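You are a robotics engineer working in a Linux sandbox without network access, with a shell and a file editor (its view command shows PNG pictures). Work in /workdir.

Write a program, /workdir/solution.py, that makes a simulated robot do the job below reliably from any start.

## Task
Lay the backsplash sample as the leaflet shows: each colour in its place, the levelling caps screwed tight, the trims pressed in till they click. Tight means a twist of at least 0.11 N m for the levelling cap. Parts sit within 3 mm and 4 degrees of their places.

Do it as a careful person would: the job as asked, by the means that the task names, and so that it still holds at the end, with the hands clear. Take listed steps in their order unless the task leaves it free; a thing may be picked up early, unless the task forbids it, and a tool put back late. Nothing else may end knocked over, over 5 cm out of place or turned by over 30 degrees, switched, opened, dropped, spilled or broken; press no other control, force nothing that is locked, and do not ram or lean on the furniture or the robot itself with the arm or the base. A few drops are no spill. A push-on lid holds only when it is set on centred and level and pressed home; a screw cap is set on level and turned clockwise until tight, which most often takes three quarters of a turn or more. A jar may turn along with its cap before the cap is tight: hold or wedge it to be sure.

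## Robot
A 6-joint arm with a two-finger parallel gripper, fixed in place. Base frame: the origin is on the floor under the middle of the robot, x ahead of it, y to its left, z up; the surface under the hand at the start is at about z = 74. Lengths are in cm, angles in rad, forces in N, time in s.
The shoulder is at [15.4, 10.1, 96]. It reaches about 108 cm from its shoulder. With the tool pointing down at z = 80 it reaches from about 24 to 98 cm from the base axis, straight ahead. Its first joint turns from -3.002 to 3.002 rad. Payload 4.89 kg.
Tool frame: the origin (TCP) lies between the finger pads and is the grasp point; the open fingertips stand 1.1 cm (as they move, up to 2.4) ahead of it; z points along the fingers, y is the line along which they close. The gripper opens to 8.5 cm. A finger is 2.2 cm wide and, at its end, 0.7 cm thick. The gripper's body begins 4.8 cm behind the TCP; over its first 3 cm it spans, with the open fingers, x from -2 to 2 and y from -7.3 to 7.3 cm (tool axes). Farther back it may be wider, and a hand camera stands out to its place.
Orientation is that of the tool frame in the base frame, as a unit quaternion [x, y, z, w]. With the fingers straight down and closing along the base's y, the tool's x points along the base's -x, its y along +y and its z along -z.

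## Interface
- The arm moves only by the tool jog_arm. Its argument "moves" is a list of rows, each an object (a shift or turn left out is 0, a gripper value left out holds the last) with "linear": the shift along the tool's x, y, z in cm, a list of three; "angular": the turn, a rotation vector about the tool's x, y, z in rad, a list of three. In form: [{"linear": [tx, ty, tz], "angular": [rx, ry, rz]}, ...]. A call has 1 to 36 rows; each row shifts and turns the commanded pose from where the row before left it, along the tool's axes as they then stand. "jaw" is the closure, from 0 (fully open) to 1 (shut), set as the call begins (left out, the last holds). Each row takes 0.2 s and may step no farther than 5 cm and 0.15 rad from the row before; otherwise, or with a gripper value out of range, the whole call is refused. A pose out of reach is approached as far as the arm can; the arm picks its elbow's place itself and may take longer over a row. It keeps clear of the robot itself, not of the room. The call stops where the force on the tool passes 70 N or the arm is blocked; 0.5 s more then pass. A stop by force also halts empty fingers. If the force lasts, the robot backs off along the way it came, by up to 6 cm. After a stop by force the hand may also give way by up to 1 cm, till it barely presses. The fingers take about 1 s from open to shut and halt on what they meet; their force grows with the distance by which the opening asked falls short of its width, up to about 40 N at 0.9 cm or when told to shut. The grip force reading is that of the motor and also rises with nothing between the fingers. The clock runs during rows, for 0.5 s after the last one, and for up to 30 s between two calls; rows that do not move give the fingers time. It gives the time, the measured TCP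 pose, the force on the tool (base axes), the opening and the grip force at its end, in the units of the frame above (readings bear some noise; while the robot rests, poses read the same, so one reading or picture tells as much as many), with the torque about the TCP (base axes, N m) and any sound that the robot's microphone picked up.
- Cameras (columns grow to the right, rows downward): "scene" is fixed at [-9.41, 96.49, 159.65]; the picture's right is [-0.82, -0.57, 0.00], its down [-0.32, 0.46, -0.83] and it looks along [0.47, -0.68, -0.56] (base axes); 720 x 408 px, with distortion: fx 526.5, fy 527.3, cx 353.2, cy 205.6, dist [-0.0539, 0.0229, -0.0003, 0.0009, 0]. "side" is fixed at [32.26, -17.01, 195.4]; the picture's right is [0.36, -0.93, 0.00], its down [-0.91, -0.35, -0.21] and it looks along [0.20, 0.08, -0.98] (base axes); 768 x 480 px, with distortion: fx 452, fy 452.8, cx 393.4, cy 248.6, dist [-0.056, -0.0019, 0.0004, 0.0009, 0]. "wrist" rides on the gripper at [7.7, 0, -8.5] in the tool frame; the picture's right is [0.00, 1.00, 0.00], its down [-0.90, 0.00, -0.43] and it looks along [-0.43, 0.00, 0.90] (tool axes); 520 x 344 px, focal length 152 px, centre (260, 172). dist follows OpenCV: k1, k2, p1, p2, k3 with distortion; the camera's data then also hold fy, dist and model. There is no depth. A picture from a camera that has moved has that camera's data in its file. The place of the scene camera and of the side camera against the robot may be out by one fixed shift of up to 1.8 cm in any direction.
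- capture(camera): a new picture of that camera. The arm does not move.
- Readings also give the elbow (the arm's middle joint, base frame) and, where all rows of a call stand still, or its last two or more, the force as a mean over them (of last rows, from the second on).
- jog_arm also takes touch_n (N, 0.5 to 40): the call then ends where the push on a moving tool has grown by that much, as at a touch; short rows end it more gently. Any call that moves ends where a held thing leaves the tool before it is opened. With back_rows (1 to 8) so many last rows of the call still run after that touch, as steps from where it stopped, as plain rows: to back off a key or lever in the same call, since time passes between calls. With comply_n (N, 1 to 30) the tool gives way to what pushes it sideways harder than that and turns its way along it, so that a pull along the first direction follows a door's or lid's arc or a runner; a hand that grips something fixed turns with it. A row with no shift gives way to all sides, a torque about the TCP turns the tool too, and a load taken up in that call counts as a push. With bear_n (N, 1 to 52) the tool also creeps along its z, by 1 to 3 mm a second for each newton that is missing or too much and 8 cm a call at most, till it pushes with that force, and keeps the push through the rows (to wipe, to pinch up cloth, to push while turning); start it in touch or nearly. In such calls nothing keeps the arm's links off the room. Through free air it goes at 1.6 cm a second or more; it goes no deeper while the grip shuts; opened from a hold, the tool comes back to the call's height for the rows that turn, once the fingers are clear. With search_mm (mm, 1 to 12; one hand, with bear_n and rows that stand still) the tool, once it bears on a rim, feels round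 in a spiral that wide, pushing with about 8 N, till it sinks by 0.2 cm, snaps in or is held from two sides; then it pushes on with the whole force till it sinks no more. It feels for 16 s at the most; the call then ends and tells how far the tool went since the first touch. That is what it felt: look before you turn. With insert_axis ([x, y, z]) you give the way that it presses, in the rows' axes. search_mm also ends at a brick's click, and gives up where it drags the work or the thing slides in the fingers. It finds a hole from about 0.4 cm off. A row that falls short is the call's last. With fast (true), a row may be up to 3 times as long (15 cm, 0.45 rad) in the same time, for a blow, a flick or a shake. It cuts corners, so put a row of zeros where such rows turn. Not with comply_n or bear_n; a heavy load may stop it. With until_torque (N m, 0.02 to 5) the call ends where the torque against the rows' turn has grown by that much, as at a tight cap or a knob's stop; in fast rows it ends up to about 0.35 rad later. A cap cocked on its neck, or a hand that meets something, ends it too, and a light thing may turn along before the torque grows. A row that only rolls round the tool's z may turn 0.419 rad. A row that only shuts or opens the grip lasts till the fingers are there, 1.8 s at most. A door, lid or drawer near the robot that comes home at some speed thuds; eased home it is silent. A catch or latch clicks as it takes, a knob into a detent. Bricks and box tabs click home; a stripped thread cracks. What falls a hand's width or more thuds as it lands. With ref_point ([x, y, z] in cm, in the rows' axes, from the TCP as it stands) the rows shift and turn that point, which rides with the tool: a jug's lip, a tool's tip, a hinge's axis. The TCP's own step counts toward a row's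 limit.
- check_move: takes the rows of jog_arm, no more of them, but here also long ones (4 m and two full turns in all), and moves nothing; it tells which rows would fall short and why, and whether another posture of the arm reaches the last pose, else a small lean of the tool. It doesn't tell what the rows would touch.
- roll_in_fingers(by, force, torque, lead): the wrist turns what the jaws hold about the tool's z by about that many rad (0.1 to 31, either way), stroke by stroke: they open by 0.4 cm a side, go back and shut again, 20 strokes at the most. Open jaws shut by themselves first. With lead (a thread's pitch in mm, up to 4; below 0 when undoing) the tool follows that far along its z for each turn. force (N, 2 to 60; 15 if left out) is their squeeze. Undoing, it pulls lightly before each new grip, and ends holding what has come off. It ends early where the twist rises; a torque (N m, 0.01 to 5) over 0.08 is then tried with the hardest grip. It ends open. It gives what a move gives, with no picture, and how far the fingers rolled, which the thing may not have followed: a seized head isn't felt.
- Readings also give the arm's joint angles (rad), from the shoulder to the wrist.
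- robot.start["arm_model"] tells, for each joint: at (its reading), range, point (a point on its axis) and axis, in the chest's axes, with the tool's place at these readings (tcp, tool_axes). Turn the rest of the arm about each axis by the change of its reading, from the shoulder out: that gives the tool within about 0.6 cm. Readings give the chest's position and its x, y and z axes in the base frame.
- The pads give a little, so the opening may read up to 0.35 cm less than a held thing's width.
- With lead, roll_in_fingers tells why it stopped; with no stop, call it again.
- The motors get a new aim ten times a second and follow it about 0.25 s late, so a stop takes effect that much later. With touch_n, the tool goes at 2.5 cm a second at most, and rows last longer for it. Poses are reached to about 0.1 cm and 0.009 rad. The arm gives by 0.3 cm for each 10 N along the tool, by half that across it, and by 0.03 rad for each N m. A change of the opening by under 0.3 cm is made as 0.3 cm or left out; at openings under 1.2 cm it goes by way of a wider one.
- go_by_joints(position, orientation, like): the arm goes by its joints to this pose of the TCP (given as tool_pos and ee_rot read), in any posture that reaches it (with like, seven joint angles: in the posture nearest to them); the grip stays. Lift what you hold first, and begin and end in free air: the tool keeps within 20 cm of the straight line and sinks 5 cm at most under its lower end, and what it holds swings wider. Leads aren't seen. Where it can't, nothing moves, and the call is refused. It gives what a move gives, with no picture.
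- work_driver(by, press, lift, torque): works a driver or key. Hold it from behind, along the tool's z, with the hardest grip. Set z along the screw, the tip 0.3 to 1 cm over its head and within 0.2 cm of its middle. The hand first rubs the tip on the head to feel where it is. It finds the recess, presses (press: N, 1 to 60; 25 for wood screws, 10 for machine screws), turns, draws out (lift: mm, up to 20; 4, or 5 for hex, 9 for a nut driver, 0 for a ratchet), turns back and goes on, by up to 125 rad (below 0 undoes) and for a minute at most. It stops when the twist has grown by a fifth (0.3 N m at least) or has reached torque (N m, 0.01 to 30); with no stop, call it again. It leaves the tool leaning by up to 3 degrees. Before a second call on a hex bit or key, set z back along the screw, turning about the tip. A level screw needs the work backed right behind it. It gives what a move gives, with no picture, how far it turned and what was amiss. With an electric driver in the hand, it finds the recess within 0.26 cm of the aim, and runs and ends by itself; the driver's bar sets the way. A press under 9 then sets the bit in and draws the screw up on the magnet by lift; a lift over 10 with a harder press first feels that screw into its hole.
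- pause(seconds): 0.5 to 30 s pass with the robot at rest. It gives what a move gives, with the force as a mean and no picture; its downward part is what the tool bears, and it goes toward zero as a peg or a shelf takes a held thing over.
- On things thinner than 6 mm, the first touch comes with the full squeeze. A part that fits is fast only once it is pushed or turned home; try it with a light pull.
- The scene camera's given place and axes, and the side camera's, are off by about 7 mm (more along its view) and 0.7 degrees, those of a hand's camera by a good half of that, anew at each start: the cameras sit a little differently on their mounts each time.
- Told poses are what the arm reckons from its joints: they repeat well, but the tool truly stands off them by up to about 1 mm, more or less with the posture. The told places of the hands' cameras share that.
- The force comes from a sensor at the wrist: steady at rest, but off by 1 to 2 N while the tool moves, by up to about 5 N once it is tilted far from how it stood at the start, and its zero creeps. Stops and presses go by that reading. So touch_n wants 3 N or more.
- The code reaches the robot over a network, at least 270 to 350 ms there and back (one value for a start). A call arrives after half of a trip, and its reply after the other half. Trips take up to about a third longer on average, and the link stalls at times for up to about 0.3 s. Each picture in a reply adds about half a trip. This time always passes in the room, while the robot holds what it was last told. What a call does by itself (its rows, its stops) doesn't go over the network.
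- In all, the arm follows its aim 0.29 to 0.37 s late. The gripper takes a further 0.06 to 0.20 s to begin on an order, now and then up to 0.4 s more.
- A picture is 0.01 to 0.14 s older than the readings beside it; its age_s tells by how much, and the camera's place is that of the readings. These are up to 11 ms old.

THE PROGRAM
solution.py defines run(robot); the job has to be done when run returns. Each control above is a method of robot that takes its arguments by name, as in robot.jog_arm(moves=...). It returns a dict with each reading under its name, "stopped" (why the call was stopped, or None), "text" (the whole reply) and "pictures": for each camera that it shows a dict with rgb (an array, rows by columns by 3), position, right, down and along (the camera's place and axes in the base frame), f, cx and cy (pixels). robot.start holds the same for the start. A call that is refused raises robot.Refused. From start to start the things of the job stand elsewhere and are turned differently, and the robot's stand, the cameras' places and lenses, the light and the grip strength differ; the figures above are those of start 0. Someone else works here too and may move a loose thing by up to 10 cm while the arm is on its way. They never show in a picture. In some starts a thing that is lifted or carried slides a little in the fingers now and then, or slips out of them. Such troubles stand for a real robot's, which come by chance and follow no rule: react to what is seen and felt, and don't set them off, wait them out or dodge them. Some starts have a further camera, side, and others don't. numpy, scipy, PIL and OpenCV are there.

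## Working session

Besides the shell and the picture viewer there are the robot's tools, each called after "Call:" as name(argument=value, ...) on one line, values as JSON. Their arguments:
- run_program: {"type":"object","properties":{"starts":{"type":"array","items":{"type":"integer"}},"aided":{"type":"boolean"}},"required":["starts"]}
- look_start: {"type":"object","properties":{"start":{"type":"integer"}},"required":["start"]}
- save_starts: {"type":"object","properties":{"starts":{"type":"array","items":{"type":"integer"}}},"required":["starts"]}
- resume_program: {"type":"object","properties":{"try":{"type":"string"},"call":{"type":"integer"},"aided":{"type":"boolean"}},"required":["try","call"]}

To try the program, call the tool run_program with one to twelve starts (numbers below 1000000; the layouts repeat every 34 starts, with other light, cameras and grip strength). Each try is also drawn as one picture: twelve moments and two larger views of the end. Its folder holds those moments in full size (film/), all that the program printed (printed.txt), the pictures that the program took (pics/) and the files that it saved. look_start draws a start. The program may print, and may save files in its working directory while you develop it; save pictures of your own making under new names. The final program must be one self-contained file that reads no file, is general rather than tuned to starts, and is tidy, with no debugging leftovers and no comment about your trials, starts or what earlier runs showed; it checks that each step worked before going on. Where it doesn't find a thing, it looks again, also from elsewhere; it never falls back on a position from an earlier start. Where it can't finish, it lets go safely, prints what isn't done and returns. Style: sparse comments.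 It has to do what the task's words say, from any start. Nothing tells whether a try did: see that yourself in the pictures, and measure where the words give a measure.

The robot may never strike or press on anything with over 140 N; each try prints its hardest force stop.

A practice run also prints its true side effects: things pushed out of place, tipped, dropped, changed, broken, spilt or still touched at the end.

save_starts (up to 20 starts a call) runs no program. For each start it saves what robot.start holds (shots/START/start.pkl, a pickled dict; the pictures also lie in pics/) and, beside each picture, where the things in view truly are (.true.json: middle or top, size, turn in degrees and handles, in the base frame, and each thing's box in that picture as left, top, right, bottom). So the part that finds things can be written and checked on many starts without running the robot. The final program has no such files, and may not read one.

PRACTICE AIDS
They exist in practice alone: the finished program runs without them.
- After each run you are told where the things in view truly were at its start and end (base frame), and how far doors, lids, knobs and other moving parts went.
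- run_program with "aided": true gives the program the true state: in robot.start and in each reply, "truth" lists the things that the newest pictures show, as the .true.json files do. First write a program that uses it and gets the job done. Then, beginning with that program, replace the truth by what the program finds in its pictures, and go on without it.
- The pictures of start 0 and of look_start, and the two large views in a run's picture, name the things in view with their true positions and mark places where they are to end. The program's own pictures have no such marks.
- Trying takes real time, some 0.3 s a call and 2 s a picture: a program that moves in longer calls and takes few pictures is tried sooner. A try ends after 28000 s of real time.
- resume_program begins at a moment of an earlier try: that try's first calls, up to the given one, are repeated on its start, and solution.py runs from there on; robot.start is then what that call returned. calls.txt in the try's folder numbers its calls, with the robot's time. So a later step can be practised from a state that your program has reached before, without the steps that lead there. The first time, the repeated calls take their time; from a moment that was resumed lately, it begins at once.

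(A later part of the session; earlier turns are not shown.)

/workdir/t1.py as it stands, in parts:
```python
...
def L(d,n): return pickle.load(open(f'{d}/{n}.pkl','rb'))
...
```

```bash
cd /workdir; for d in runs/018*; do echo $d $(grep -v '^  c' $d/log.txt | cut -c1-200) $(grep -c stopped $d/log.txt); done
```

```text
runs/018_start0 [62.62, -10.0, 76.02] -1.5712443641807117 0.8918669131238447 [-0.1951, 0.0555, 0.2135, -0.0006, 0.0023, -0.0042] 0
runs/018_start13 [62.51, 20.02, 75.97] -1.5713374168943806 0.8666666666666667 [-0.3924, 0.3848, -0.5179, 0.0014, 0.0077, -0.0051] 0
runs/018_start14 [58.36, -37.26, 76.0] -2.3591627690707933 0.8194317140238313 [0.0105, -0.2103, 0.0928, 0.0002, 0.0041, -0.0011] 0
runs/018_start16 [44.22, 44.33, 75.99] -0.7850634239304967 0.8043478260869565 [0.0097, 0.1993, -0.1511, 0.0008, -0.0018, 0.0027] 0
runs/018_start21 [62.63, 9.91, 76.0] -1.5696063367622974 0.836976320582878 [0.1227, 0.1073, 0.1462, 0.0056, 0.0099, 0.0039] 0
runs/018_start23 [72.6, 15.05, 76.0] -1.5739321249299876 0.8340929808568824 [-0.2188, 0.302, 0.1619, 0.0052, -0.0001, 0.0003] 0
runs/018_start27 [62.67, 10.03, 76.03] -1.5687688619574396 0.8536812674743709 [-0.3511, 0.1524, 0.1319, 0.0033, 0.0003, 0.0045] 0
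runs/018_start28 [62.6, 19.97, 75.97] -1.5706912303436216 0.8238993710691824 [-0.1828, 0.2664, -0.6009, 0.0008, -0.0058, -0.0007] 0
runs/018_start31 [62.57, 14.93, 75.95] -1.573598449327757 0.8543778801843318 [-0.0274, 0.1601, 0.2647, 0.0072, 0.0011, -0.0003] 0
runs/018_start32 [62.65, 9.98, 76.02] -1.5695626851051194 0.8439201451905626 [-0.0366, 0.1866, 0.0417, -0.0012, 0.0151, -0.0067] 0
runs/018_start4 [72.6, 19.95, 75.97] -1.57077281432177 0.8865058087578195 [0.403, 0.2277, -0.7506, 0.0052, -0.0029, 0.0007] 0
runs/018_start7 [67.62, 25.01, 75.98] -1.5708209608845858 0.8251618871415356 [-0.3489, -0.0401, 0.5897, 0.001, 0.0024, -0.0073] 0
```

```bash
cd /workdir && ls && cat src/a_head.py
```

```text
build.sh
dev.py
e1.py
e2.py
e3.py
e4.py
geo1.py
geo2.py
lf.py
lib.py
pics
runs
shots
show.py
solution.py
src
start0
t1.py
truthlib.py
v
vis.py
x0.py
x1.py
x2.py
x3.py
x4.py
x5.py
x6.py
x7.py
x8.py
x9.py
xlib.py
"""Lays the backsplash sample: tiles row by row, then the levelling caps, then the trims.

Lengths are in cm. The board frame has u to the right and v to the back, as seen
from the counter side, and its origin in the middle of the tile field.
"""
from dataclasses import dataclass

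import cv2
import numpy as np
from scipy.ndimage import gaussian_filter1d
from scipy.optimize import least_squares
from scipy.spatial.transform import Rotation

# The leaflet's rows in the order of its steps, each from left to right.
ROWS = ((0, ("white", "amber", "teal")),
        (1, ("teal", "white", "amber")),
        (-1, ("amber", "teal", "white")))
COLOURS = ("white", "amber", "teal")

TABLE_Z = 74.0
BOARD_H, POST_H = 2.0, 2.7
FACE_U, FACE_V, GROOVE, RIM, FRONT_V = 15.57, 8.07, 1.49, 1.21, -9.48
EDGE_U, BACK_V = FACE_U + GROOVE + RIM, FACE_V + GROOVE + RIM
PITCH_U, PITCH_V = 10.5, 5.5
TILE = np.array([10.0, 5.0, 1.0])
TRIM_W, TRIM_H, LONG, SHORT = 1.4, 2.5, 34.0, 16.0
CAP_H, CAP_R, FLANGE_R, FLANGE_H = 2.7, 1.4, 1.8, 0.35

MAX_OPENING = 8.52
UP = np.array([0.0, 0.0, 1.0])


class Failed(Exception):
    """A step did not work out."""


def rot(vector):
    return Rotation.from_rotvec(vector).as_matrix()


def rotvec(matrix):
    return Rotation.from_matrix(matrix).as_rotvec()


def heading(angle):
    return np.array([np.cos(angle), np.sin(angle), 0.0])


def bearing(vector):
    return float(np.arctan2(vector[1], vector[0]))


def wrap(angle, period=2 * np.pi):
    return (angle + period / 2) % period - period / 2


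def flat(vector):
    return float(np.hypot(vector[0], vector[1]))


def at_height(point, z):
    return np.array([point[0], point[1], z], float)


def upright(yaw):
    """Fingers down, with the hand camera looking towards yaw."""
    return rot(UP * yaw) @ np.diag([-1.0, 1.0, -1.0])


def leaning(yaw, lean, towards):
    """As upright, with the fingers swung out by lean in the direction towards."""
    return rot(lean * heading(towards - np.pi / 2)) @ upright(yaw)


def tip_ahead(opening):
    """How far the fingertips stand ahead of the TCP."""
    return float(np.interp(opening, [0, 1.7, 3.45, 5.05, 6.85, 8.52], [2.39, 2.41, 2.30, 2.11, 1.70, 1.10]))


@dataclass
class Pose:
    p: np.ndarray
    R: np.ndarray

    def __call__(self, points):
        return np.asarray(points, float) @ self.R.T + self.p

    def __matmul__(self, other):
        return Pose(self(other.p), self.R @ other.R)

    def local(self, points):
        return (np.asarray(points, float) - self.p) @ self.R

    def inverse(self):
        return Pose(-self.R.T @ self.p, self.R.T)

    def nudged(self, step):
        """Shifted and turned in its own axes."""
        return Pose(self(step[:3]), self.R @ rot(step[3:6]))

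    @property
    def yaw(self):
        return bearing(self.R[:, 0])


def level_pose(point, yaw):
    return Pose(np.array(point, float), rot(UP * yaw))
```

```bash
cd /workdir && cat src/b_view.py src/c_arm.py
```

```text
# ---------------------------------------------------------------- pictures

def camera_pose(picture):
    axes = np.array([picture["right"], picture["down"], picture["along"]], float).T
    return Pose(np.array(picture["position"], float), Rotation.from_matrix(axes).as_matrix())


def box_corners(low, high):
    return np.array([[x, y, z] for x in (low[0], high[0]) for y in (low[1], high[1]) for z in (low[2], high[2])])


class HandCamera:
    """The hand camera's mount and white balance, as told and as calibrated."""

    def __init__(self, start):
        chest = np.array(start["chest axes"], float).T
        axes = chest @ np.array(start["arm_model"]["tool_axes"], float).T
        tool = Pose(np.array(start["tool_pos"], float), Rotation.from_matrix(axes).as_matrix())
        self.told_mount = tool.inverse() @ camera_pose(start["pictures"]["wrist"])
        self.correction = np.zeros(6)
        self.gains = np.ones(3, np.float32)


class View:
    def __init__(self, camera, picture, opening):
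        self.camera, self.opening = camera, opening
        self.raw = np.asarray(picture["rgb"])
        self.told = camera_pose(picture)
        self.tool = self.told @ camera.told_mount.inverse()
        self.f, self.centre = picture["f"], np.array([picture["cx"], picture["cy"]], float)
        self.refresh()

    def refresh(self):
        self.eye = self.told.nudged(self.camera.correction)
        self.clear = self.beside_gripper()
        rgb = self.raw.astype(np.float32) * self.camera.gains
        self.rgb = rgb / np.float32(np.median(rgb[:len(rgb) * 3 // 5].mean(2)) + 1)

    def project(self, points, eye=None):
        q = (eye or self.eye).local(points)
        return self.f * q[..., :2] / np.maximum(q[..., 2:], 0.5) + self.centre

    def on_plane(self, pixels, z):
        pixels = np.asarray(pixels, float)
        rays = np.concatenate([(pixels - self.centre) / self.f, np.ones_like(pixels[..., :1])], -1) @ self.eye.R.T
        return self.eye.p + rays * ((z - self.eye.p[2]) / np.minimum(rays[..., 2:], -0.02))

    def beside_gripper(self):
        half, tip = self.opening / 2, tip_ahead(self.opening)
        parts = [box_corners((-3.8, -3.8, -9), (3.8, 3.8, -6.4)), box_corners((-3.1, -1.6, -9), (3.1, 1.6, -4.7))]
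        for side in (np.array([1, 1, 1]), np.array([1, -1, 1])):
            parts.append(side * box_corners((-1.1, half, tip - 4), (1.1, half + 1.2, tip)))
            joint = box_corners((-1.9, half, tip - 5.5), (1.9, half + 3.2, tip - 4.2))
            parts.append(side * np.vstack([joint, box_corners((-1.9, 0.5, -9.5), (1.9, 7, -8))]))
        covered = np.zeros(self.raw.shape[:2], np.uint8)
        for part in parts:
            outline = np.clip(self.project(self.tool(part)), -3000, 3000).round().astype(np.int32)
            cv2.fillConvexPoly(covered, cv2.convexHull(outline), 1)
        margin = 5 if self.camera.correction.any() else 21
        return 1 - cv2.dilate(covered, np.ones((margin, margin), np.uint8))

    def sample(self, pixels, image=None):
        pixels = np.asarray(pixels, np.float32)
        return cv2.remap(self.rgb if image is None else image, pixels[..., 0], pixels[..., 1],
                         cv2.INTER_CUBIC, borderMode=cv2.BORDER_REPLICATE)

    def shows(self, pixels):
        pixels = np.asarray(pixels, np.float32)
        grid = pixels.reshape(len(pixels), -1, 2)
        return cv2.remap(self.clear, grid[..., 0], grid[..., 1], cv2.INTER_NEAREST).reshape(pixels.shape[:-1]) > 0

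    def plan(self, frame, half_u, half_v, step):
        """The picture laid out on the u-v plane of a frame, and where that is valid."""
        u, v = np.meshgrid(np.arange(-half_u, half_u + step / 2, step), np.arange(-half_v, half_v + step / 2, step))
        points = frame(np.dstack([u, v, 0 * u]))
        pixels = self.project(points)
        return self.sample(pixels), self.shows(pixels) & (self.eye.local(points)[..., 2] > 1)


def outline_points(segments, spacing):
    """Points along 3-D segments, with the direction of each."""
    points, directions = [], []
    for a, b in np.asarray(segments, float):
        length = np.linalg.norm(b - a)
        count = max(2, int(length / spacing))
        points.append(a + np.outer((np.arange(count) + 0.5) / count, b - a))
        directions.append(np.tile((b - a) / length, (count, 1)))
    return np.vstack(points), np.vstack(directions)


def find_edges(view, points, directions, image, reach, least):
    """Where image falls most steeply across each model edge, going from its left to its right.

    Returns the mask of edges found, their pixels and their normals.
    """
    pixels = view.project(points)
    along = view.project(points + 0.05 * directions) - pixels
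    along /= np.linalg.norm(along, axis=1, keepdims=True) + 1e-9
    normal = np.c_[-along[:, 1], along[:, 0]]
    steps = np.arange(-reach - 1.5, reach + 1.51, 0.25)
    line = pixels[:, None] + steps[None, :, None] * normal[:, None]
    profile = np.mean([view.sample(line + k * along[:, None], image) for k in (-1.2, 0, 1.2)], axis=0)
    fall = -4 * gaussian_filter1d(profile, 2.0, axis=1, order=1, mode="nearest")
    peak = (fall[:, 1:-1] >= fall[:, :-2]) & (fall[:, 1:-1] > fall[:, 2:]) & (np.abs(steps[1:-1]) <= reach)
    score = peak * fall[:, 1:-1] * np.exp(-0.5 * (steps[1:-1] / reach) ** 2)
    best, rows = score.argmax(1) + 1, np.arange(len(points))
    before, top, after = fall[rows, best - 1], fall[rows, best], fall[rows, best + 1]
    offset = steps[best] + 0.125 * (before - after) / np.minimum(before - 2 * top + after, -1e-9)
    found = pixels + offset[:, None] * normal
    good = peak[rows, best - 1] & (top > least) & view.shows(found - 2 * normal) & view.shows(found + 2 * normal)
    return good, found, normal


def solve(residuals, start, spread, centre=None):
    """Robust least squares with a Gaussian prior of the given spread."""
    centre = np.zeros(len(start)) if centre is None else centre

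    def cost(x):
        r = residuals(x) / 0.35
        return np.r_[0.35 * r * np.sqrt(np.log1p(r * r + 1e-12) / (r * r + 1e-12)), (x - centre) / spread]
    return least_squares(cost, start, x_scale=spread, max_nfev=25).x


# ---------------------------------------------------------------- the board

def board_outline(inner=True):
    """The top edges of the board, each with the grey surface on its left."""
    a, b, c, d = FACE_U, FACE_V, FACE_U + GROOVE, FACE_V + GROOVE
    edges = [((c, d), (c, -b)), ((-c, d), (c, d)), ((-c, -b), (-c, d)),
             ((EDGE_U, FRONT_V), (EDGE_U, BACK_V)), ((EDGE_U, BACK_V), (-EDGE_U, BACK_V)),
             ((-EDGE_U, BACK_V), (-EDGE_U, FRONT_V)), ((-EDGE_U, FRONT_V), (EDGE_U, FRONT_V))]
    if inner:
        edges += [((a, -b), (a, b)), ((a, b), (-a, b)), ((-a, b), (-a, -b))]
    return outline_points([[(*p, 0), (*q, 0)] for p, q in edges], 0.8)


def greyness(view):
    """High on the board's grey, low on both the groove's wood and its dark walls."""
    return view.rgb.mean(2) - 1.1 * (view.rgb[..., 0] - view.rgb[..., 2])


def spot_board(view, z, near=None):
    """Matches a drawing of the board against the picture. Returns (score, pose)."""
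    step = 0.5
    u, v = np.meshgrid(np.arange(-20, 20.1, step), np.arange(-12.5, 12.6, step))
    drawing = np.full(u.shape, 0.4, np.float32)
    drawing[(abs(u) < EDGE_U) & (v > FRONT_V) & (v < BACK_V)] = 0
    drawing[(abs(u) < FACE_U + GROOVE) & (v > -FACE_V) & (v < FACE_V + GROOVE)] = 0.9
    drawing[(abs(u) < FACE_U) & (v < FACE_V) & (v > FRONT_V)] = 0
    drawing = cv2.GaussianBlur(drawing, (0, 0), 0.8)
    if near is None:
        middle, half, yaws = view.on_plane(view.centre, z), 70, np.radians(np.arange(0, 360, 4))
    else:
        middle, half, yaws = near.p, 26, near.yaw + np.radians(np.arange(-5, 5.1, 0.5))
    best = (-1.0, None)
    for yaw in yaws:
        frame = level_pose(middle, yaw)
        rgb, valid = view.plan(frame, half, half, step)
        if valid.sum() < drawing.size / 2:
            continue
        warmth = np.log(np.maximum(rgb[..., 0], 0.1) / np.maximum(rgb[..., 2], 0.1))
        usual = np.median(warmth[valid])
        warmth = np.where(valid, np.clip(warmth, usual - 0.35, usual + 0.45), usual).astype(np.float32)
        warmth += np.float32(0.01) * (np.indices(warmth.shape).sum(0) % 2).astype(np.float32)
        _, score, _, corner = cv2.minMaxLoc(cv2.matchTemplate(warmth, drawing, cv2.TM_CCOEFF_NORMED))
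        if score > best[0]:
            best = (score, level_pose(frame([corner[0] * step - half + 20, corner[1] * step - half + 12.5, 0]), yaw))
    return best


def balance_white(view, board):
    rgb, valid = view.plan(board, 14, 7, 0.5)
    grey = np.median(rgb[valid], axis=0)
    view.camera.gains *= (grey.mean() / grey).astype(np.float32)


def calibrate(views, board, height_spread):
    """Fits the board's pose and the camera's mount together. Returns (board, share of edges that agree)."""
    camera = views[0].camera
    points, directions = board_outline()
    centre = np.r_[board.p, board.yaw, np.zeros(6)]
    x = np.r_[board.p, board.yaw, camera.correction]
    spread = np.array([2, 2, height_spread, 0.1, 0.6, 0.6, 0.8, 0.01, 0.01, 0.01])
    images = [greyness(view) for view in views]
    agree = 0.0
    for tolerance in (1.1, 0.7, 0.4, 0.25, 0.2):
        board = level_pose(x[:3], x[3])
        matches, in_view = [], 0
        for view, image in zip(views, images):
            view.eye = view.told.nudged(x[4:])
            reach = max(1.5, tolerance * view.f / np.linalg.norm(view.eye.p - board.p))
            matches.append(find_edges(view, board(points), directions @ board.R.T, image, reach, 0.03))
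            in_view += view.shows(view.project(board(points))).sum()

        def residuals(y):
            world = level_pose(y[:3], y[3])(points)
            return np.concatenate([((view.project(world[good], view.told.nudged(y[4:])) - found[good])
                                    * normal[good]).sum(1) for view, (good, found, normal) in zip(views, matches)])
        x = solve(residuals, x, spread, centre)
        agree = (np.abs(residuals(x)) < 0.6).sum() / max(in_view, 1)
    camera.correction = x[4:]
    for view in views:
        view.refresh()
    return level_pose(x[:3], x[3]), agree



# ---------------------------------------------------------------- the arm

STILL = {"linear": [0.0, 0.0, 0.0]}
PIVOT = np.array([6.0, 0.0, 0.0])


def radius(point):
    return flat(point - PIVOT)


def azimuth(point):
    return bearing(point - PIVOT)


def natural_yaw(point):
    """The yaw at which the wrist is in the middle of its range."""
    return azimuth(point) - np.arcsin(min(12.7 / radius(point), 1.0))


def tool_yaw(pose):
    """The yaw of a tool pose, counted on from the middle of the wrist's range."""
    m = pose.R @ upright(0).T
    middle = natural_yaw(pose([0, 0, -24]))
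    return middle + wrap(np.arctan2(m[1, 0] - m[0, 1], m[0, 0] + m[1, 1]) - middle)


class Arm:
    """Keeps track of the commanded pose (goal) beside the measured one (pose)."""

    def __init__(self, robot):
        self.robot = robot
        self.camera = HandCamera(robot.start)
        self.read(robot.start)
        self.goal = self.pose

    def read(self, reply):
        self.reply, self.stopped = reply, reply.get("stopped")
        self.pose = Pose(np.array(reply["tool_pos"], float), Rotation.from_quat(reply["ee_rot"]).as_matrix())
        self.force, self.torque = np.array(reply["contact_force"], float), np.array(reply["ft_torque"], float)
        self.opening = float(reply["opening"])

    def waypoints(self, targets, step, turn):
        poses = [self.goal]
        for target in targets:
            a = poses[-1]
            spin = rot(UP * (tool_yaw(target) - tool_yaw(a)))
            rest = rotvec(target.R @ (spin @ a.R).T)
            angle = abs(tool_yaw(target) - tool_yaw(a)) + np.linalg.norm(rest)
            count = int(np.ceil(max(np.linalg.norm(target.p - a.p) / step, angle / turn, 1e-6)))
            for k in np.arange(1, count + 1) / count:
                R = rot(k * rest) @ rot(UP * k * (tool_yaw(target) - tool_yaw(a))) @ a.R
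                poses.append(Pose(a.p + k * (target.p - a.p), R))
        return poses

    def move(self, *targets, step=4.0, turn=0.14, settle=2, **options):
        """Goes through the poses. Returns why it was stopped, or None."""
        poses = self.waypoints(targets, step, turn)
        poses += [poses[-1]] * settle
        for first in range(0, len(poses) - 1, 36):
            part = poses[first:first + 37]
            rows = [{"linear": a.local(b.p).tolist(), "angular": rotvec(a.R.T @ b.R).tolist()}
                    for a, b in zip(part, part[1:])]
            self.read(self.robot.jog_arm(moves=rows, **options))
            self.goal = part[-1]
            if self.stopped:
                self.goal = self.nearest_on(part)
                return self.stopped
        if settle >= 2 and np.linalg.norm(self.force) < 4:
            self.resync()
        return None

    def nearest_on(self, poses):
        fine = [Pose(a.p + k * (b.p - a.p), a.R @ rot(k * rotvec(a.R.T @ b.R)))
                for a, b in zip(poses, poses[1:]) for k in np.linspace(0, 1, 11)]
        best = min(fine, key=lambda q: np.linalg.norm(q.p - self.pose.p) + 10 * np.linalg.norm(q.R - self.pose.R))
        return best if np.linalg.norm(best.p - self.pose.p) < 0.6 else self.pose

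    def resync(self):
        """Drops whatever lies between goal and pose beyond the arm's own scatter."""
        shift, twist = self.pose.p - self.goal.p, rotvec(self.pose.R @ self.goal.R.T)
        self.goal = Pose(self.pose.p - np.clip(shift, -0.06, 0.06), rot(-np.clip(twist, -0.005, 0.005)) @ self.pose.R)

    def shift(self, vector, **options):
        return self.move(Pose(self.goal.p + vector, self.goal.R), **options)

    def wait(self, rows=3, **options):
        self.read(self.robot.jog_arm(moves=[STILL] * rows, **options))

    def grip(self, opening):
        self.wait(1, jaw=float(np.clip(1 - opening / MAX_OPENING, 0, 1)))

    def look(self):
        return View(self.camera, self.robot.capture(camera="wrist")["pictures"]["wrist"], self.opening)
```

```bash
cd /workdir && cat dev.py x0.py x7.py x9.py build.sh truthlib.py show.py t1.py
```

```text
# ======== dev hooks
import pickle as _pk, time as _time
_LOG = open('log.txt', 'w')
_STATE = {'n': 0, 'calls': 0, 'job': None}
def dbg(*a):
    print(*a, file=_LOG); _LOG.flush()
def _r(x, k=2): return np.round(x, k).tolist()
_read = Arm.read
def _read2(self, reply):
    _read(self, reply)
    import inspect
    names = [f.function for f in inspect.stack(0)[1:7] if f.function not in ('run', '<module>', 'move', 'wait', 'shift', '_call')]
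    snd = {k: reply[k] for k in reply if 'sound' in k or 'heard' in k}
    dbg('  c%d t%.0f' % (_STATE['calls'], reply['time']), '<'.join(names[:2]), 'p', _r(self.pose.p), 'y%.3f' % tool_yaw(self.pose), 'F', _r(self.force, 1), 'T', _r(self.torque), 'op %.2f/%.0f' % (self.opening, reply['finger_force']), (self.stopped or '')[:60], snd or '')
    _STATE['calls'] += 1
Arm.read = _read2
_look = Arm.look
def _look2(self, name=None):
    d = self.robot.capture(camera='wrist'); pic = dict(d['pictures']['wrist'])
    job = _STATE['job']; board = getattr(job, 'board', None)
    pic.update(opening=self.opening, truth=d.get('truth'), correction=self.camera.correction.copy(), gains=self.camera.gains.copy(), mount=(self.camera.told_mount.p, self.camera.told_mount.R), board=None if board is None else (board.p, board.R))
    import inspect
    pic['who'] = [f.function for f in inspect.stack(0)[1:5]]
    _pk.dump(pic, open('%s.pkl' % (name or 'p%d' % _STATE['n']), 'wb'))
    dbg('  c%d PIC' % _STATE['calls'], name or 'p%d' % _STATE['n'], '<'.join(pic['who'][:2])); _STATE['calls'] += 1
    _STATE['n'] += 1; _STATE['truth'] = d.get('truth')
    return View(self.camera, d['pictures']['wrist'], self.opening)
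Arm.look = _look2
def truth(arm, cam='side'):
    _STATE['calls'] += 1
    t = arm.robot.capture(camera=cam).get('truth')
    return t['things'] if isinstance(t, dict) else t
def near_truth(arm, name, p, cam='side'):
    T = [t for t in truth(arm, cam) if name in t['name']]
    t = min(T, key=lambda t: flat(np.array(t['centre'])[:2] - np.array(p)[:2]))
    return t
BOARD = level_pose([62.56, 9.91, 76.0], -1.5695)
def trav(arm, p, yaw, z=84):
    g = arm.goal
    arm.move(Pose(at_height(g.p, max(z, g.p[2])), g.R), Pose(at_height(p, max(z, p[2])), upright(yaw)), Pose(np.array(p, float), upright(yaw)))
def pick_tile(arm, c, yaw, tag):
    yaw = wrap(yaw, np.pi)
    arm.grip(8.52)
    trav(arm, [c[0], c[1], 83], yaw); arm.look(tag+'a')
    arm.grip(6.8)
    arm.move(Pose(at_height(c, 74+2.11+0.15), upright(yaw)), step=2); arm.look(tag+'b')
    arm.grip(0); arm.wait(); arm.look(tag+'c')
    arm.shift(UP*5); arm.look(tag+'d')
def probe(arm, d, n=4, dist=0.6):
    p0 = arm.goal
    arm.shift(np.array(d)*dist, step=0.05, touch_n=n); arm.wait(); dbg('probe', _r(d), 'local', _r(BOARD.local(arm.pose.p)), 'F', _r(arm.force@BOARD.R, 1))
    arm.move(p0)
def txt(arm): dbg('   | ' + ' | '.join(l for l in arm.reply['text'].split('\n') if not l.startswith(('time', 'tool_pos', 'ee_rot', 'contact_f', 'ft_t', 'opening', 'finger_f', 'joint a', 'elbow', 'chest', 'joints allow'))))
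def resumed(robot):
    class R2:
        def __getattr__(s, k): return getattr(robot, k)
    HandCamera.__init__ = lambda s, start: s.__dict__.update(told_mount=Pose(np.array([7.7, 0, -8.5]), np.eye(3)), correction=np.zeros(6), gains=np.ones(3, np.float32))
    r = R2(); r.start = robot.jog_arm(moves=[STILL]); return Arm(r)
B = level_pose([62.62, 9.95, 76], BOARD.yaw)
def put_short(arm, c, z0, side=1):
    yaw = BOARD.yaw+np.pi/2; h = 2.41+1.65
    arm.grip(3.5); trav(arm, [c[0], c[1], z0+h], yaw, 85); arm.grip(0); arm.shift(UP*3)
    trav(arm, B([side*16.3, 0, h+1]), yaw, 85)
    for du, dv in ((0, 0), (0, 0.1), (0, -0.1), (0.1, 0), (-0.1, 0), (0.1, 0.1), (-0.1, -0.1), (0.1, -0.1), (-0.1, 0.1)):
        arm.move(Pose(B([side*16.3+du, dv, h+0.25]), upright(yaw))); t0 = arm.torque
        arm.shift(-UP*0.8, step=0.1, touch_n=4); z = B.local(arm.pose.p)[2]-h; dbg('try', du, dv, _r(B.local(arm.pose.p)), round(z, 2))
        if z < -0.3: break
        arm.shift(UP*0.3, settle=0)
    arm.grip(2.5); arm.shift(UP*1.6); dbg(near_truth(arm, 'short', B.p)); arm.grip(0)
    arm.shift(-UP*1.2, step=0.1, touch_n=3); dbg('top', _r(B.local(arm.pose.p)[2]-2.39))
    for k in range(10):
        arm.shift(-UP*0.3, step=0.1); dbg('press', _r(B.local(arm.pose.p)-[0, 0, 2.39]), _r(arm.force@B.R, 1), arm.reply.get('heard'))
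        if arm.force[2] > 55 or arm.reply.get('heard') or arm.stopped: break
    arm.move(Pose(B([side*16.3, 0, 2.39+2.4]), upright(yaw))); arm.shift(-UP*1.2, step=0.1, touch_n=3); dbg('top', _r(B.local(arm.pose.p)[2]-2.39)); arm.shift(UP*0.5)
    arm.grip(3); arm.move(Pose(B([side*16.3, 0, h-0.45]), upright(yaw))); arm.grip(0)
    arm.shift(UP*0.8, step=0.1, touch_n=6); dbg('pull', arm.stopped, _r(arm.force), arm.reply.get('heard')); dbg(near_truth(arm, 'short', B.p))
def roll(arm, t, yaw):
    V = B.R[:, 1]
    arm.grip(4.5); g = at_height(np.array(t['centre']) - 6.5*heading(yaw), 74+2.36+0.25)
    trav(arm, g+UP*5, yaw); arm.move(Pose(g, upright(yaw))); arm.grip(0); arm.shift(UP*5)
    held = Pose(g, upright(yaw)).inverse() @ level_pose(t['centre'], yaw)
    side = -1; phi = np.radians(70)
    def tool(phi, up):
        R = BOARD.R @ rot([0, side*phi, 0]) @ rot(UP*np.pi/2)
        return Pose(BOARD([side*11.5, -5.5, 1+1.25*np.sin(phi)+0.7*np.cos(phi)+up]), R) @ held.inverse()
    p = tool(0, 4); arm.move(Pose(at_height(arm.goal.p, 84), arm.goal.R), Pose(at_height(p.p, 84), p.R), p)
    arm.move(*[tool(phi*k/10, 4-0.25*k) for k in range(1, 11)])
    arm.shift(-UP*2, step=0.1, touch_n=3); arm.grip(4.3)
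    arm.shift(-V*3.5, step=1); arm.shift(UP*6); arm.move(Pose(BOARD([side*11.5, -5.5, 9]), upright(BOARD.yaw+np.pi/2))); t = near_truth(arm, 'short', BOARD.p); dbg(t); return t
def drag(arm, c, lean, off):
    c = at_height(c, 75); az = azimuth(c); R = leaning(az+off, lean, az)
    arm.grip(0); tool = Pose(c - R@[0, 0, 2.39] + UP*1.6, R)
    arm.shift(UP*4, settle=0); arm.move(Pose(tool.p+UP*4, R), tool)
    arm.shift(-UP*2, step=0.15, touch_n=3); z = arm.pose([0, 0, 2.39])[2]
    arm.shift(-UP*0.25); f0 = arm.force@rot(UP*az)
    arm.shift(-heading(az)*4, step=0.5, settle=0); f = arm.force@rot(UP*az); arm.shift(UP*3)
    t = near_truth(arm, 'tile', c); dbg('drag', lean, off, 'tip z', round(z, 2), _r(f0, 1), _r(f, 1), 'moved', _r((t['centre']-c)@rot(UP*az)), t['yaw'], arm.reply['joint angles'])
    return t['centre']
def run(robot):
    arm = Arm(robot); U, V = BOARD.R[:, 0], BOARD.R[:, 1]
    c = [88.5, 51.0]
    for lean, off in ((0.55, 1.57), (0.55, 2.3), (0.55, 0), (0.3, -1.57)):
        c = drag(arm, c, lean, off)
    arm.shift(UP*5)
    for c, y, slot in (([66, 34.2], 171, [-10.7, 0]), ([47.1, 33], 87, [-10.7, -6.4])):
        pick_tile(arm, c, np.radians(y), 't')
        trav(arm, BOARD([*slot, 2.26+1.2]), BOARD.yaw, 83); arm.shift(-UP*1.3, step=0.2, touch_n=4); arm.grip(5.5); arm.shift(UP*6)
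    t = near_truth(arm, 'short', [69, -30.8]); yaw = wrap(np.radians(t['yaw']+90), np.pi)
    arm.grip(4.5); g = at_height(np.array(t['centre']) - 6.5*heading(yaw), 74+2.36+0.25)
    trav(arm, g+UP*5, yaw); arm.look('a'); arm.move(Pose(g, upright(yaw))); arm.grip(0); arm.shift(UP*5); arm.look('b')
    held = Pose(g, upright(yaw)).inverse() @ level_pose(t['centre'], yaw)
    side = -1; phi = np.radians(70)
    def tool(phi, up):
        R = BOARD.R @ rot([0, side*phi, 0]) @ rot(UP*np.pi/2)
        return Pose(BOARD([side*11.5, -5.5, 1+1.25*np.sin(phi)+0.7*np.cos(phi)+up]), R) @ held.inverse()
    p = tool(0, 4); arm.move(Pose(at_height(arm.goal.p, 84), arm.goal.R), Pose(at_height(p.p, 84), p.R), p)
    arm.move(*[tool(phi*k/10, 4-0.25*k) for k in range(1, 11)]); dbg('rolled', _r(BOARD.local(arm.pose.p)), arm.stopped, arm.reply['joint angles'], _r(arm.force)); arm.look('c')
    arm.shift(-UP*2, step=0.1, touch_n=3); dbg('down', _r(arm.pose.p - tool(phi, 0).p), _r(arm.force)); arm.look('d'); robot.capture(camera='scene')
    arm.grip(4.3); dbg(_r(arm.force)); arm.look('e'); dbg(near_truth(arm, 'short', BOARD.p))
    arm.shift(-V*3.5, step=1); arm.shift(UP*6); arm.move(Pose(BOARD([side*11.5, -5.5, 9]), upright(BOARD.yaw+np.pi/2))); arm.look('f'); dbg(near_truth(arm, 'short', BOARD.p))
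def run(robot):
    arm = Arm(robot)
    def overview(az, r=55, z=114, lean=0):
        p = at_height(PIVOT + r*heading(az), z); arm.move(Pose(p, leaning(az, lean, az)), step=4.9)
    arm.move(Pose(at_height(arm.goal.p, 114), arm.goal.R), settle=0)
    for az in (0.2, -0.6, 1.0):
        overview(az); v = arm.look('o'); score, board = spot_board(v, 76)
        if score > 0.65: break
    balance_white(v, board); f = board.yaw + np.pi/2; views = []
    for k, (u, w, z, turn, lean) in enumerate(((0, 0, 22, 0, 0), (0, -3, 16, 0, -0.4), (6, 0, 20, -1.57, 0), (8, 0, 9, -1.57, 0), (-8, 0, 9, 1.57, 0), (-6, 0, 20, 1.57, 0))):
        arm.move(Pose(board([u, w, z]), leaning(f+turn, lean, f+turn)), step=4.9); views.append(arm.look('c%d' % k))
    score, board = spot_board(views[0], 76, board)
    board, agree = calibrate(views, board, 0.1); dbg(_r(board.p), board.yaw, agree, _r(arm.camera.correction, 4))
    class J: pass
    J.board = board; _STATE['job'] = J
    arm.shift(UP*18, settle=0)
    mid = azimuth(board.p); k = 0
    for az in mid + np.linspace(-1.05, 1.05, 4): overview(az, 52, 112); arm.look('s%d' % k); k += 1
    for az in mid + np.linspace(0.9, -0.9, 5): overview(az, 80, 112, 0.25); arm.look('s%d' % k); k += 1
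    T = {}
    for cam in ('side', 'scene'):
        try:
            for t in truth(arm, cam): T[tuple(t['centre'])] = t
        except Exception: pass
    T = [t for t in T.values() if 'board' not in t['name'] and radius(np.array(t['centre'])) < 88]
    T = [t for t in T if 'tile' in t['name']][:4] + [t for t in T if 'cap' in t['name']][:2] + [t for t in T if 'trim' in t['name']]
    T.sort(key=lambda t: azimuth(np.array(t['centre'])))
    for k, t in enumerate(T):
        c = at_height(t['centre'], 88); y = np.radians(t['yaw'] + (90 if 'short' in t['name'] else 0))
        y = azimuth(c) + (0 if 'cap' in t['name'] else wrap(y - azimuth(c), np.pi))
        q = board.local(c); q[1] = min(q[1], 5); p = board.local(arm.goal.p); p[1] = min(p[1], 5)
        arm.move(Pose(board(p), arm.goal.R), Pose(board(q), upright(y)), Pose(c, upright(y)), step=4.9); arm.look('h%d' % k)
#!/bin/bash
cd /workdir; cat src/[a-y]_*.py > lib.py; cat lib.py "$@" > solution.py
import json,numpy as np
def things(s):
    T={}
    for c in ('scene','side','wrist'):
        d=json.load(open(f'/workdir/shots/{s}/pics/000_{c}.true.json'))
        for t in d['things']: T[(t['name'],tuple(t['centre']))]=t
    return list(T.values())
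import sys,pickle,cv2,numpy as np
d=sys.argv[1]; k=float(sys.argv[2]); cols=int(sys.argv[3]); names=sys.argv[4:]
ims=[]
for n in names:
    crop=None
    if ':' in n: n,c=n.split(':'); crop=list(map(int,c.split(',')))
    im=pickle.load(open(f'{d}/{n}.pkl','rb'))['rgb'][:,:,::-1]
    if crop: im=im[crop[1]:crop[3],crop[0]:crop[2]]
    im=cv2.resize(np.ascontiguousarray(im),None,fx=k,fy=k,interpolation=cv2.INTER_CUBIC)
    cv2.putText(im,n,(5,20),0,0.6,(0,255,255),1); ims.append(im)
h=max(i.shape[0] for i in ims); w=max(i.shape[1] for i in ims)
ims=[np.pad(i,((0,h-i.shape[0]),(0,w-i.shape[1]),(0,0))) for i in ims]
while len(ims)%cols: ims.append(ims[0]*0)
cv2.imwrite('/workdir/v/s.png',np.vstack([np.hstack(ims[i:i+cols]) for i in range(0,len(ims),cols)]))
from lib import *
import pickle,time
def L(d,n): return pickle.load(open(f'{d}/{n}.pkl','rb'))
def start(s): return pickle.load(open(f'shots/{s}/start.pkl','rb'))
if __name__=='__main__':
    ims=[]
    for s in [2, 3, 4, 11, 14, 15, 16, 21, 23, 25, 28, 30]:
        cam=HandCamera(start(s)); o=[]
        for n in ('s0','s1'):
            v=View(cam,L(f'runs/006_start{s}',n),8.52); t=time.time(); sc,b=spot_board(v,76.); o.append('%.2f %s %.0f'%(sc,b.p[:2].round(1),np.degrees(b.yaw)))
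            if n=='s0':
                im=v.raw.copy()
                for p in v.project(b(board_outline()[0][::3])): cv2.circle(im,tuple(np.clip(p,-999,999).round().astype(int).tolist()),0,(255,0,0),-1)
                e=cv2.morphologyEx(v.clear,cv2.MORPH_GRADIENT,np.ones((2,2)));im[e>0]=(0,255,0); ims.append(im[:280])
        print(s,o,round(time.time()-t,1),cam.told_mount.p.round(2))
    cv2.imwrite('v/s.png',np.vstack([np.hstack(ims[i:i+3]) for i in range(0,12,3)])[:,:,::-1])
    cam=HandCamera(start(1)); V=[View(cam,L('runs/004_start1','b%d'%i),8.52) for i in range(17)]
    sc,b=spot_board(V[0],76.); print(sc,b.p,b.yaw); sc,b=spot_board(V[0],76.,b); print(sc,b.p,b.yaw); balance_white(V[0],b); print(cam.gains)
    for v in V: v.refresh()
    for sub in ([0],[0,4,12],[0,4,12,5,13,2],[0,4,12,5,13,2,6,14],range(17)):
        t=time.time(); b,a=calibrate([V[i] for i in sub],level_pose(at_height(b.p,76),b.yaw),0.5); print(b.p.round(3),round(b.yaw,4),cam.correction.round(4),round(a,2),round(time.time()-t,1))
```

View /workdir/start0/pics/000_scene.png

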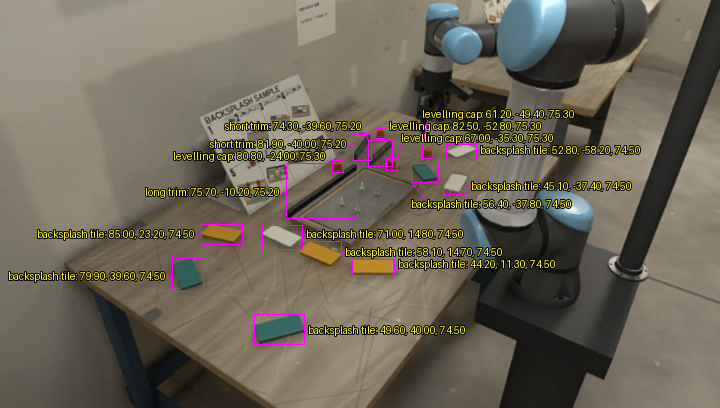

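```bash
cd /workdir && python3 show.py runs/018_start4 1 3 s0 s1 s2 s3 s4 s5 s6 s7 s8 h0 h4 h6 && python3 -c "
from t1 import *
p=L('runs/018_start4','h0'); print({k:(v if k!='rgb' else v.shape) for k,v in p.items()})
"; ls runs/018_start4; ls runs/018_start4/pics | head
```

```text
{'position': array([ 43.47, -26.37,  96.34]), 'right': array([-8.821e-01,  4.711e-01, -5.000e-04]), 'down': array([0.4254, 0.797 , 0.4288]), 'along': array([ 0.2024,  0.378 , -0.9034]), 'f': 152.3, 'cx': 260.0, 'cy': 172.0, 'age_s': 0.139, 'rgb': (344, 520, 3), 'opening': 8.52, 'truth': [{'name': 'backsplash tile', 'centre': [53.6, 57.1, 74.5], 'size': [10.0, 5.0, 1.0], 'yaw': 169.0, 'tilt': 0, 'foot_top_z': [74.0, 75.0]}, {'name': 'backsplash tile', 'centre': [82.7, 45.3, 74.5], 'size': [10.0, 5.0, 1.0], 'yaw': 4.0, 'tilt': 0, 'foot_top_z': [74.0, 75.0]}, {'name': 'backsplash tile', 'centre': [82.3, 67.9, 74.5], 'size': [10.0, 5.0, 1.0], 'yaw': -111.0, 'tilt': 0, 'foot_top_z': [74.0, 75.0]}, {'name': 'backsplash tile', 'centre': [47.1, -19.7, 74.5], 'size': [10.0, 5.0, 1.0], 'yaw': 62.0, 'tilt': 0, 'foot_top_z': [74.0, 75.0]}, {'name': 'backsplash tile', 'centre': [54.4, 36.3, 74.5], 'size': [10.0, 5.0, 1.0], 'yaw': -5.0, 'tilt': 0, 'foot_top_z': [74.0, 75.0]}, {'name': 'backsplash tile', 'centre': [62.1, 68.4, 74.5], 'size': [10.0, 5.0, 1.0], 'yaw': -15.0, 'tilt': 0, 'foot_top_z': [74.0, 75.0]}, {'name': 'backsplash tile', 'centre': [74.6, 55.3, 74.5], 'size': [10.0, 5.0, 1.0], 'yaw': 160.0, 'tilt': 0, 'foot_top_z': [74.0, 75.0]}, {'name': 'backsplash tile', 'centre': [47.0, -0.5, 74.5], 'size': [10.0, 5.0, 1.0], 'yaw': 52.0, 'tilt': 0, 'foot_top_z': [74.0, 75.0]}, {'name': 'backsplash tile', 'centre': [57.0, -27.2, 74.5], 'size': [10.0, 5.0, 1.0], 'yaw': -79.0, 'tilt': 0, 'foot_top_z': [74.0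, 75.0]}, {'name': 'levelling cap', 'centre': [88.0, -5.0, 75.3], 'size': [3.6, 3.6, 2.7], 'yaw': -23.0, 'tilt': 0, 'foot_top_z': [74.0, 76.7]}, {'name': 'levelling cap', 'centre': [78.8, -5.7, 75.3], 'size': [3.6, 3.6, 2.7], 'yaw': -176.0, 'tilt': 0, 'foot_top_z': [74.0, 76.7]}, {'name': 'levelling cap', 'centre': [77.9, -21.8, 75.3], 'size': [3.6, 3.6, 2.7], 'yaw': -3.0, 'tilt': 0, 'foot_top_z': [74.0, 76.7]}, {'name': 'levelling cap', 'centre': [58.3, 0.8, 75.3], 'size': [3.6, 3.6, 2.7], 'yaw': -89.0, 'tilt': 0, 'foot_top_z': [74.0, 76.7]}, {'name': 'long trim', 'centre': [87.1, 22.2, 75.2], 'size': [34.0, 1.4, 2.5], 'yaw': -85.0, 'tilt': 0, 'foot_top_z': [74.0, 76.5]}, {'name': 'short trim', 'centre': [73.8, -13.5, 74.7], 'size': [1.4, 16.0, 2.5], 'yaw': 88.0, 'tilt': 90, 'foot_top_z': [74.0, 75.4]}, {'name': 'short trim', 'centre': [93.8, -21.4, 74.7], 'size': [1.4, 16.0, 2.5], 'yaw': 142.0, 'tilt': 90, 'foot_top_z': [74.0, 75.4]}], 'correction': array([ 4.03004676e-01,  2.27700258e-01, -7.50648059e-01,  5.17733340e-03,
       -2.86898880e-03,  6.62145950e-04]), 'gains': array([0.9607459 , 0.97394574, 1.0725116 ], dtype=float32), 'mount': (array([ 7.66752353,  0.03219476, -8.35230785]), array([[-8.64384023e-04, -9.02489843e-01, -4.30710269e-01],
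       [ 9.99999403e-01, -4.92150156e-04, -9.75651198e-04],
       [ 6.68541171e-04, -4.30710855e-01,  9.02489730e-01]])), 'board': (array([72.60166957, 19.94832624, 75.96888031]), array([[ 2.35124731e-05,  1.00000000e+00,  0.00000000e+00],
       [-1.00000000e+00,  2.35124731e-05,  0.00000000e+00],
       [ 0.00000000e+00,  0.00000000e+00,  1.00000000e+00]])), 'who': ['run', '<module>', '_run_code', '_run_module_as_main']}
c0.pkl
c1.pkl
c2.pkl
c3.pkl
c4.pkl
c5.pkl
calls.txt
film
film.png
h0.pkl
h1.pkl
h2.pkl
h3.pkl
h4.pkl
h5.pkl
h6.pkl
h7.pkl
log.txt
o.pkl
pics
printed.txt
s0.pkl
s1.pkl
s2.pkl
s3.pkl
s4.pkl
s5.pkl
s6.pkl
s7.pkl
s8.pkl
solution.py
000_scene.json
000_scene.png
000_side.json
000_side.png
000_wrist.json
000_wrist.png
003_wrist.json
003_wrist.png
006_wrist.json
006_wrist.png
```

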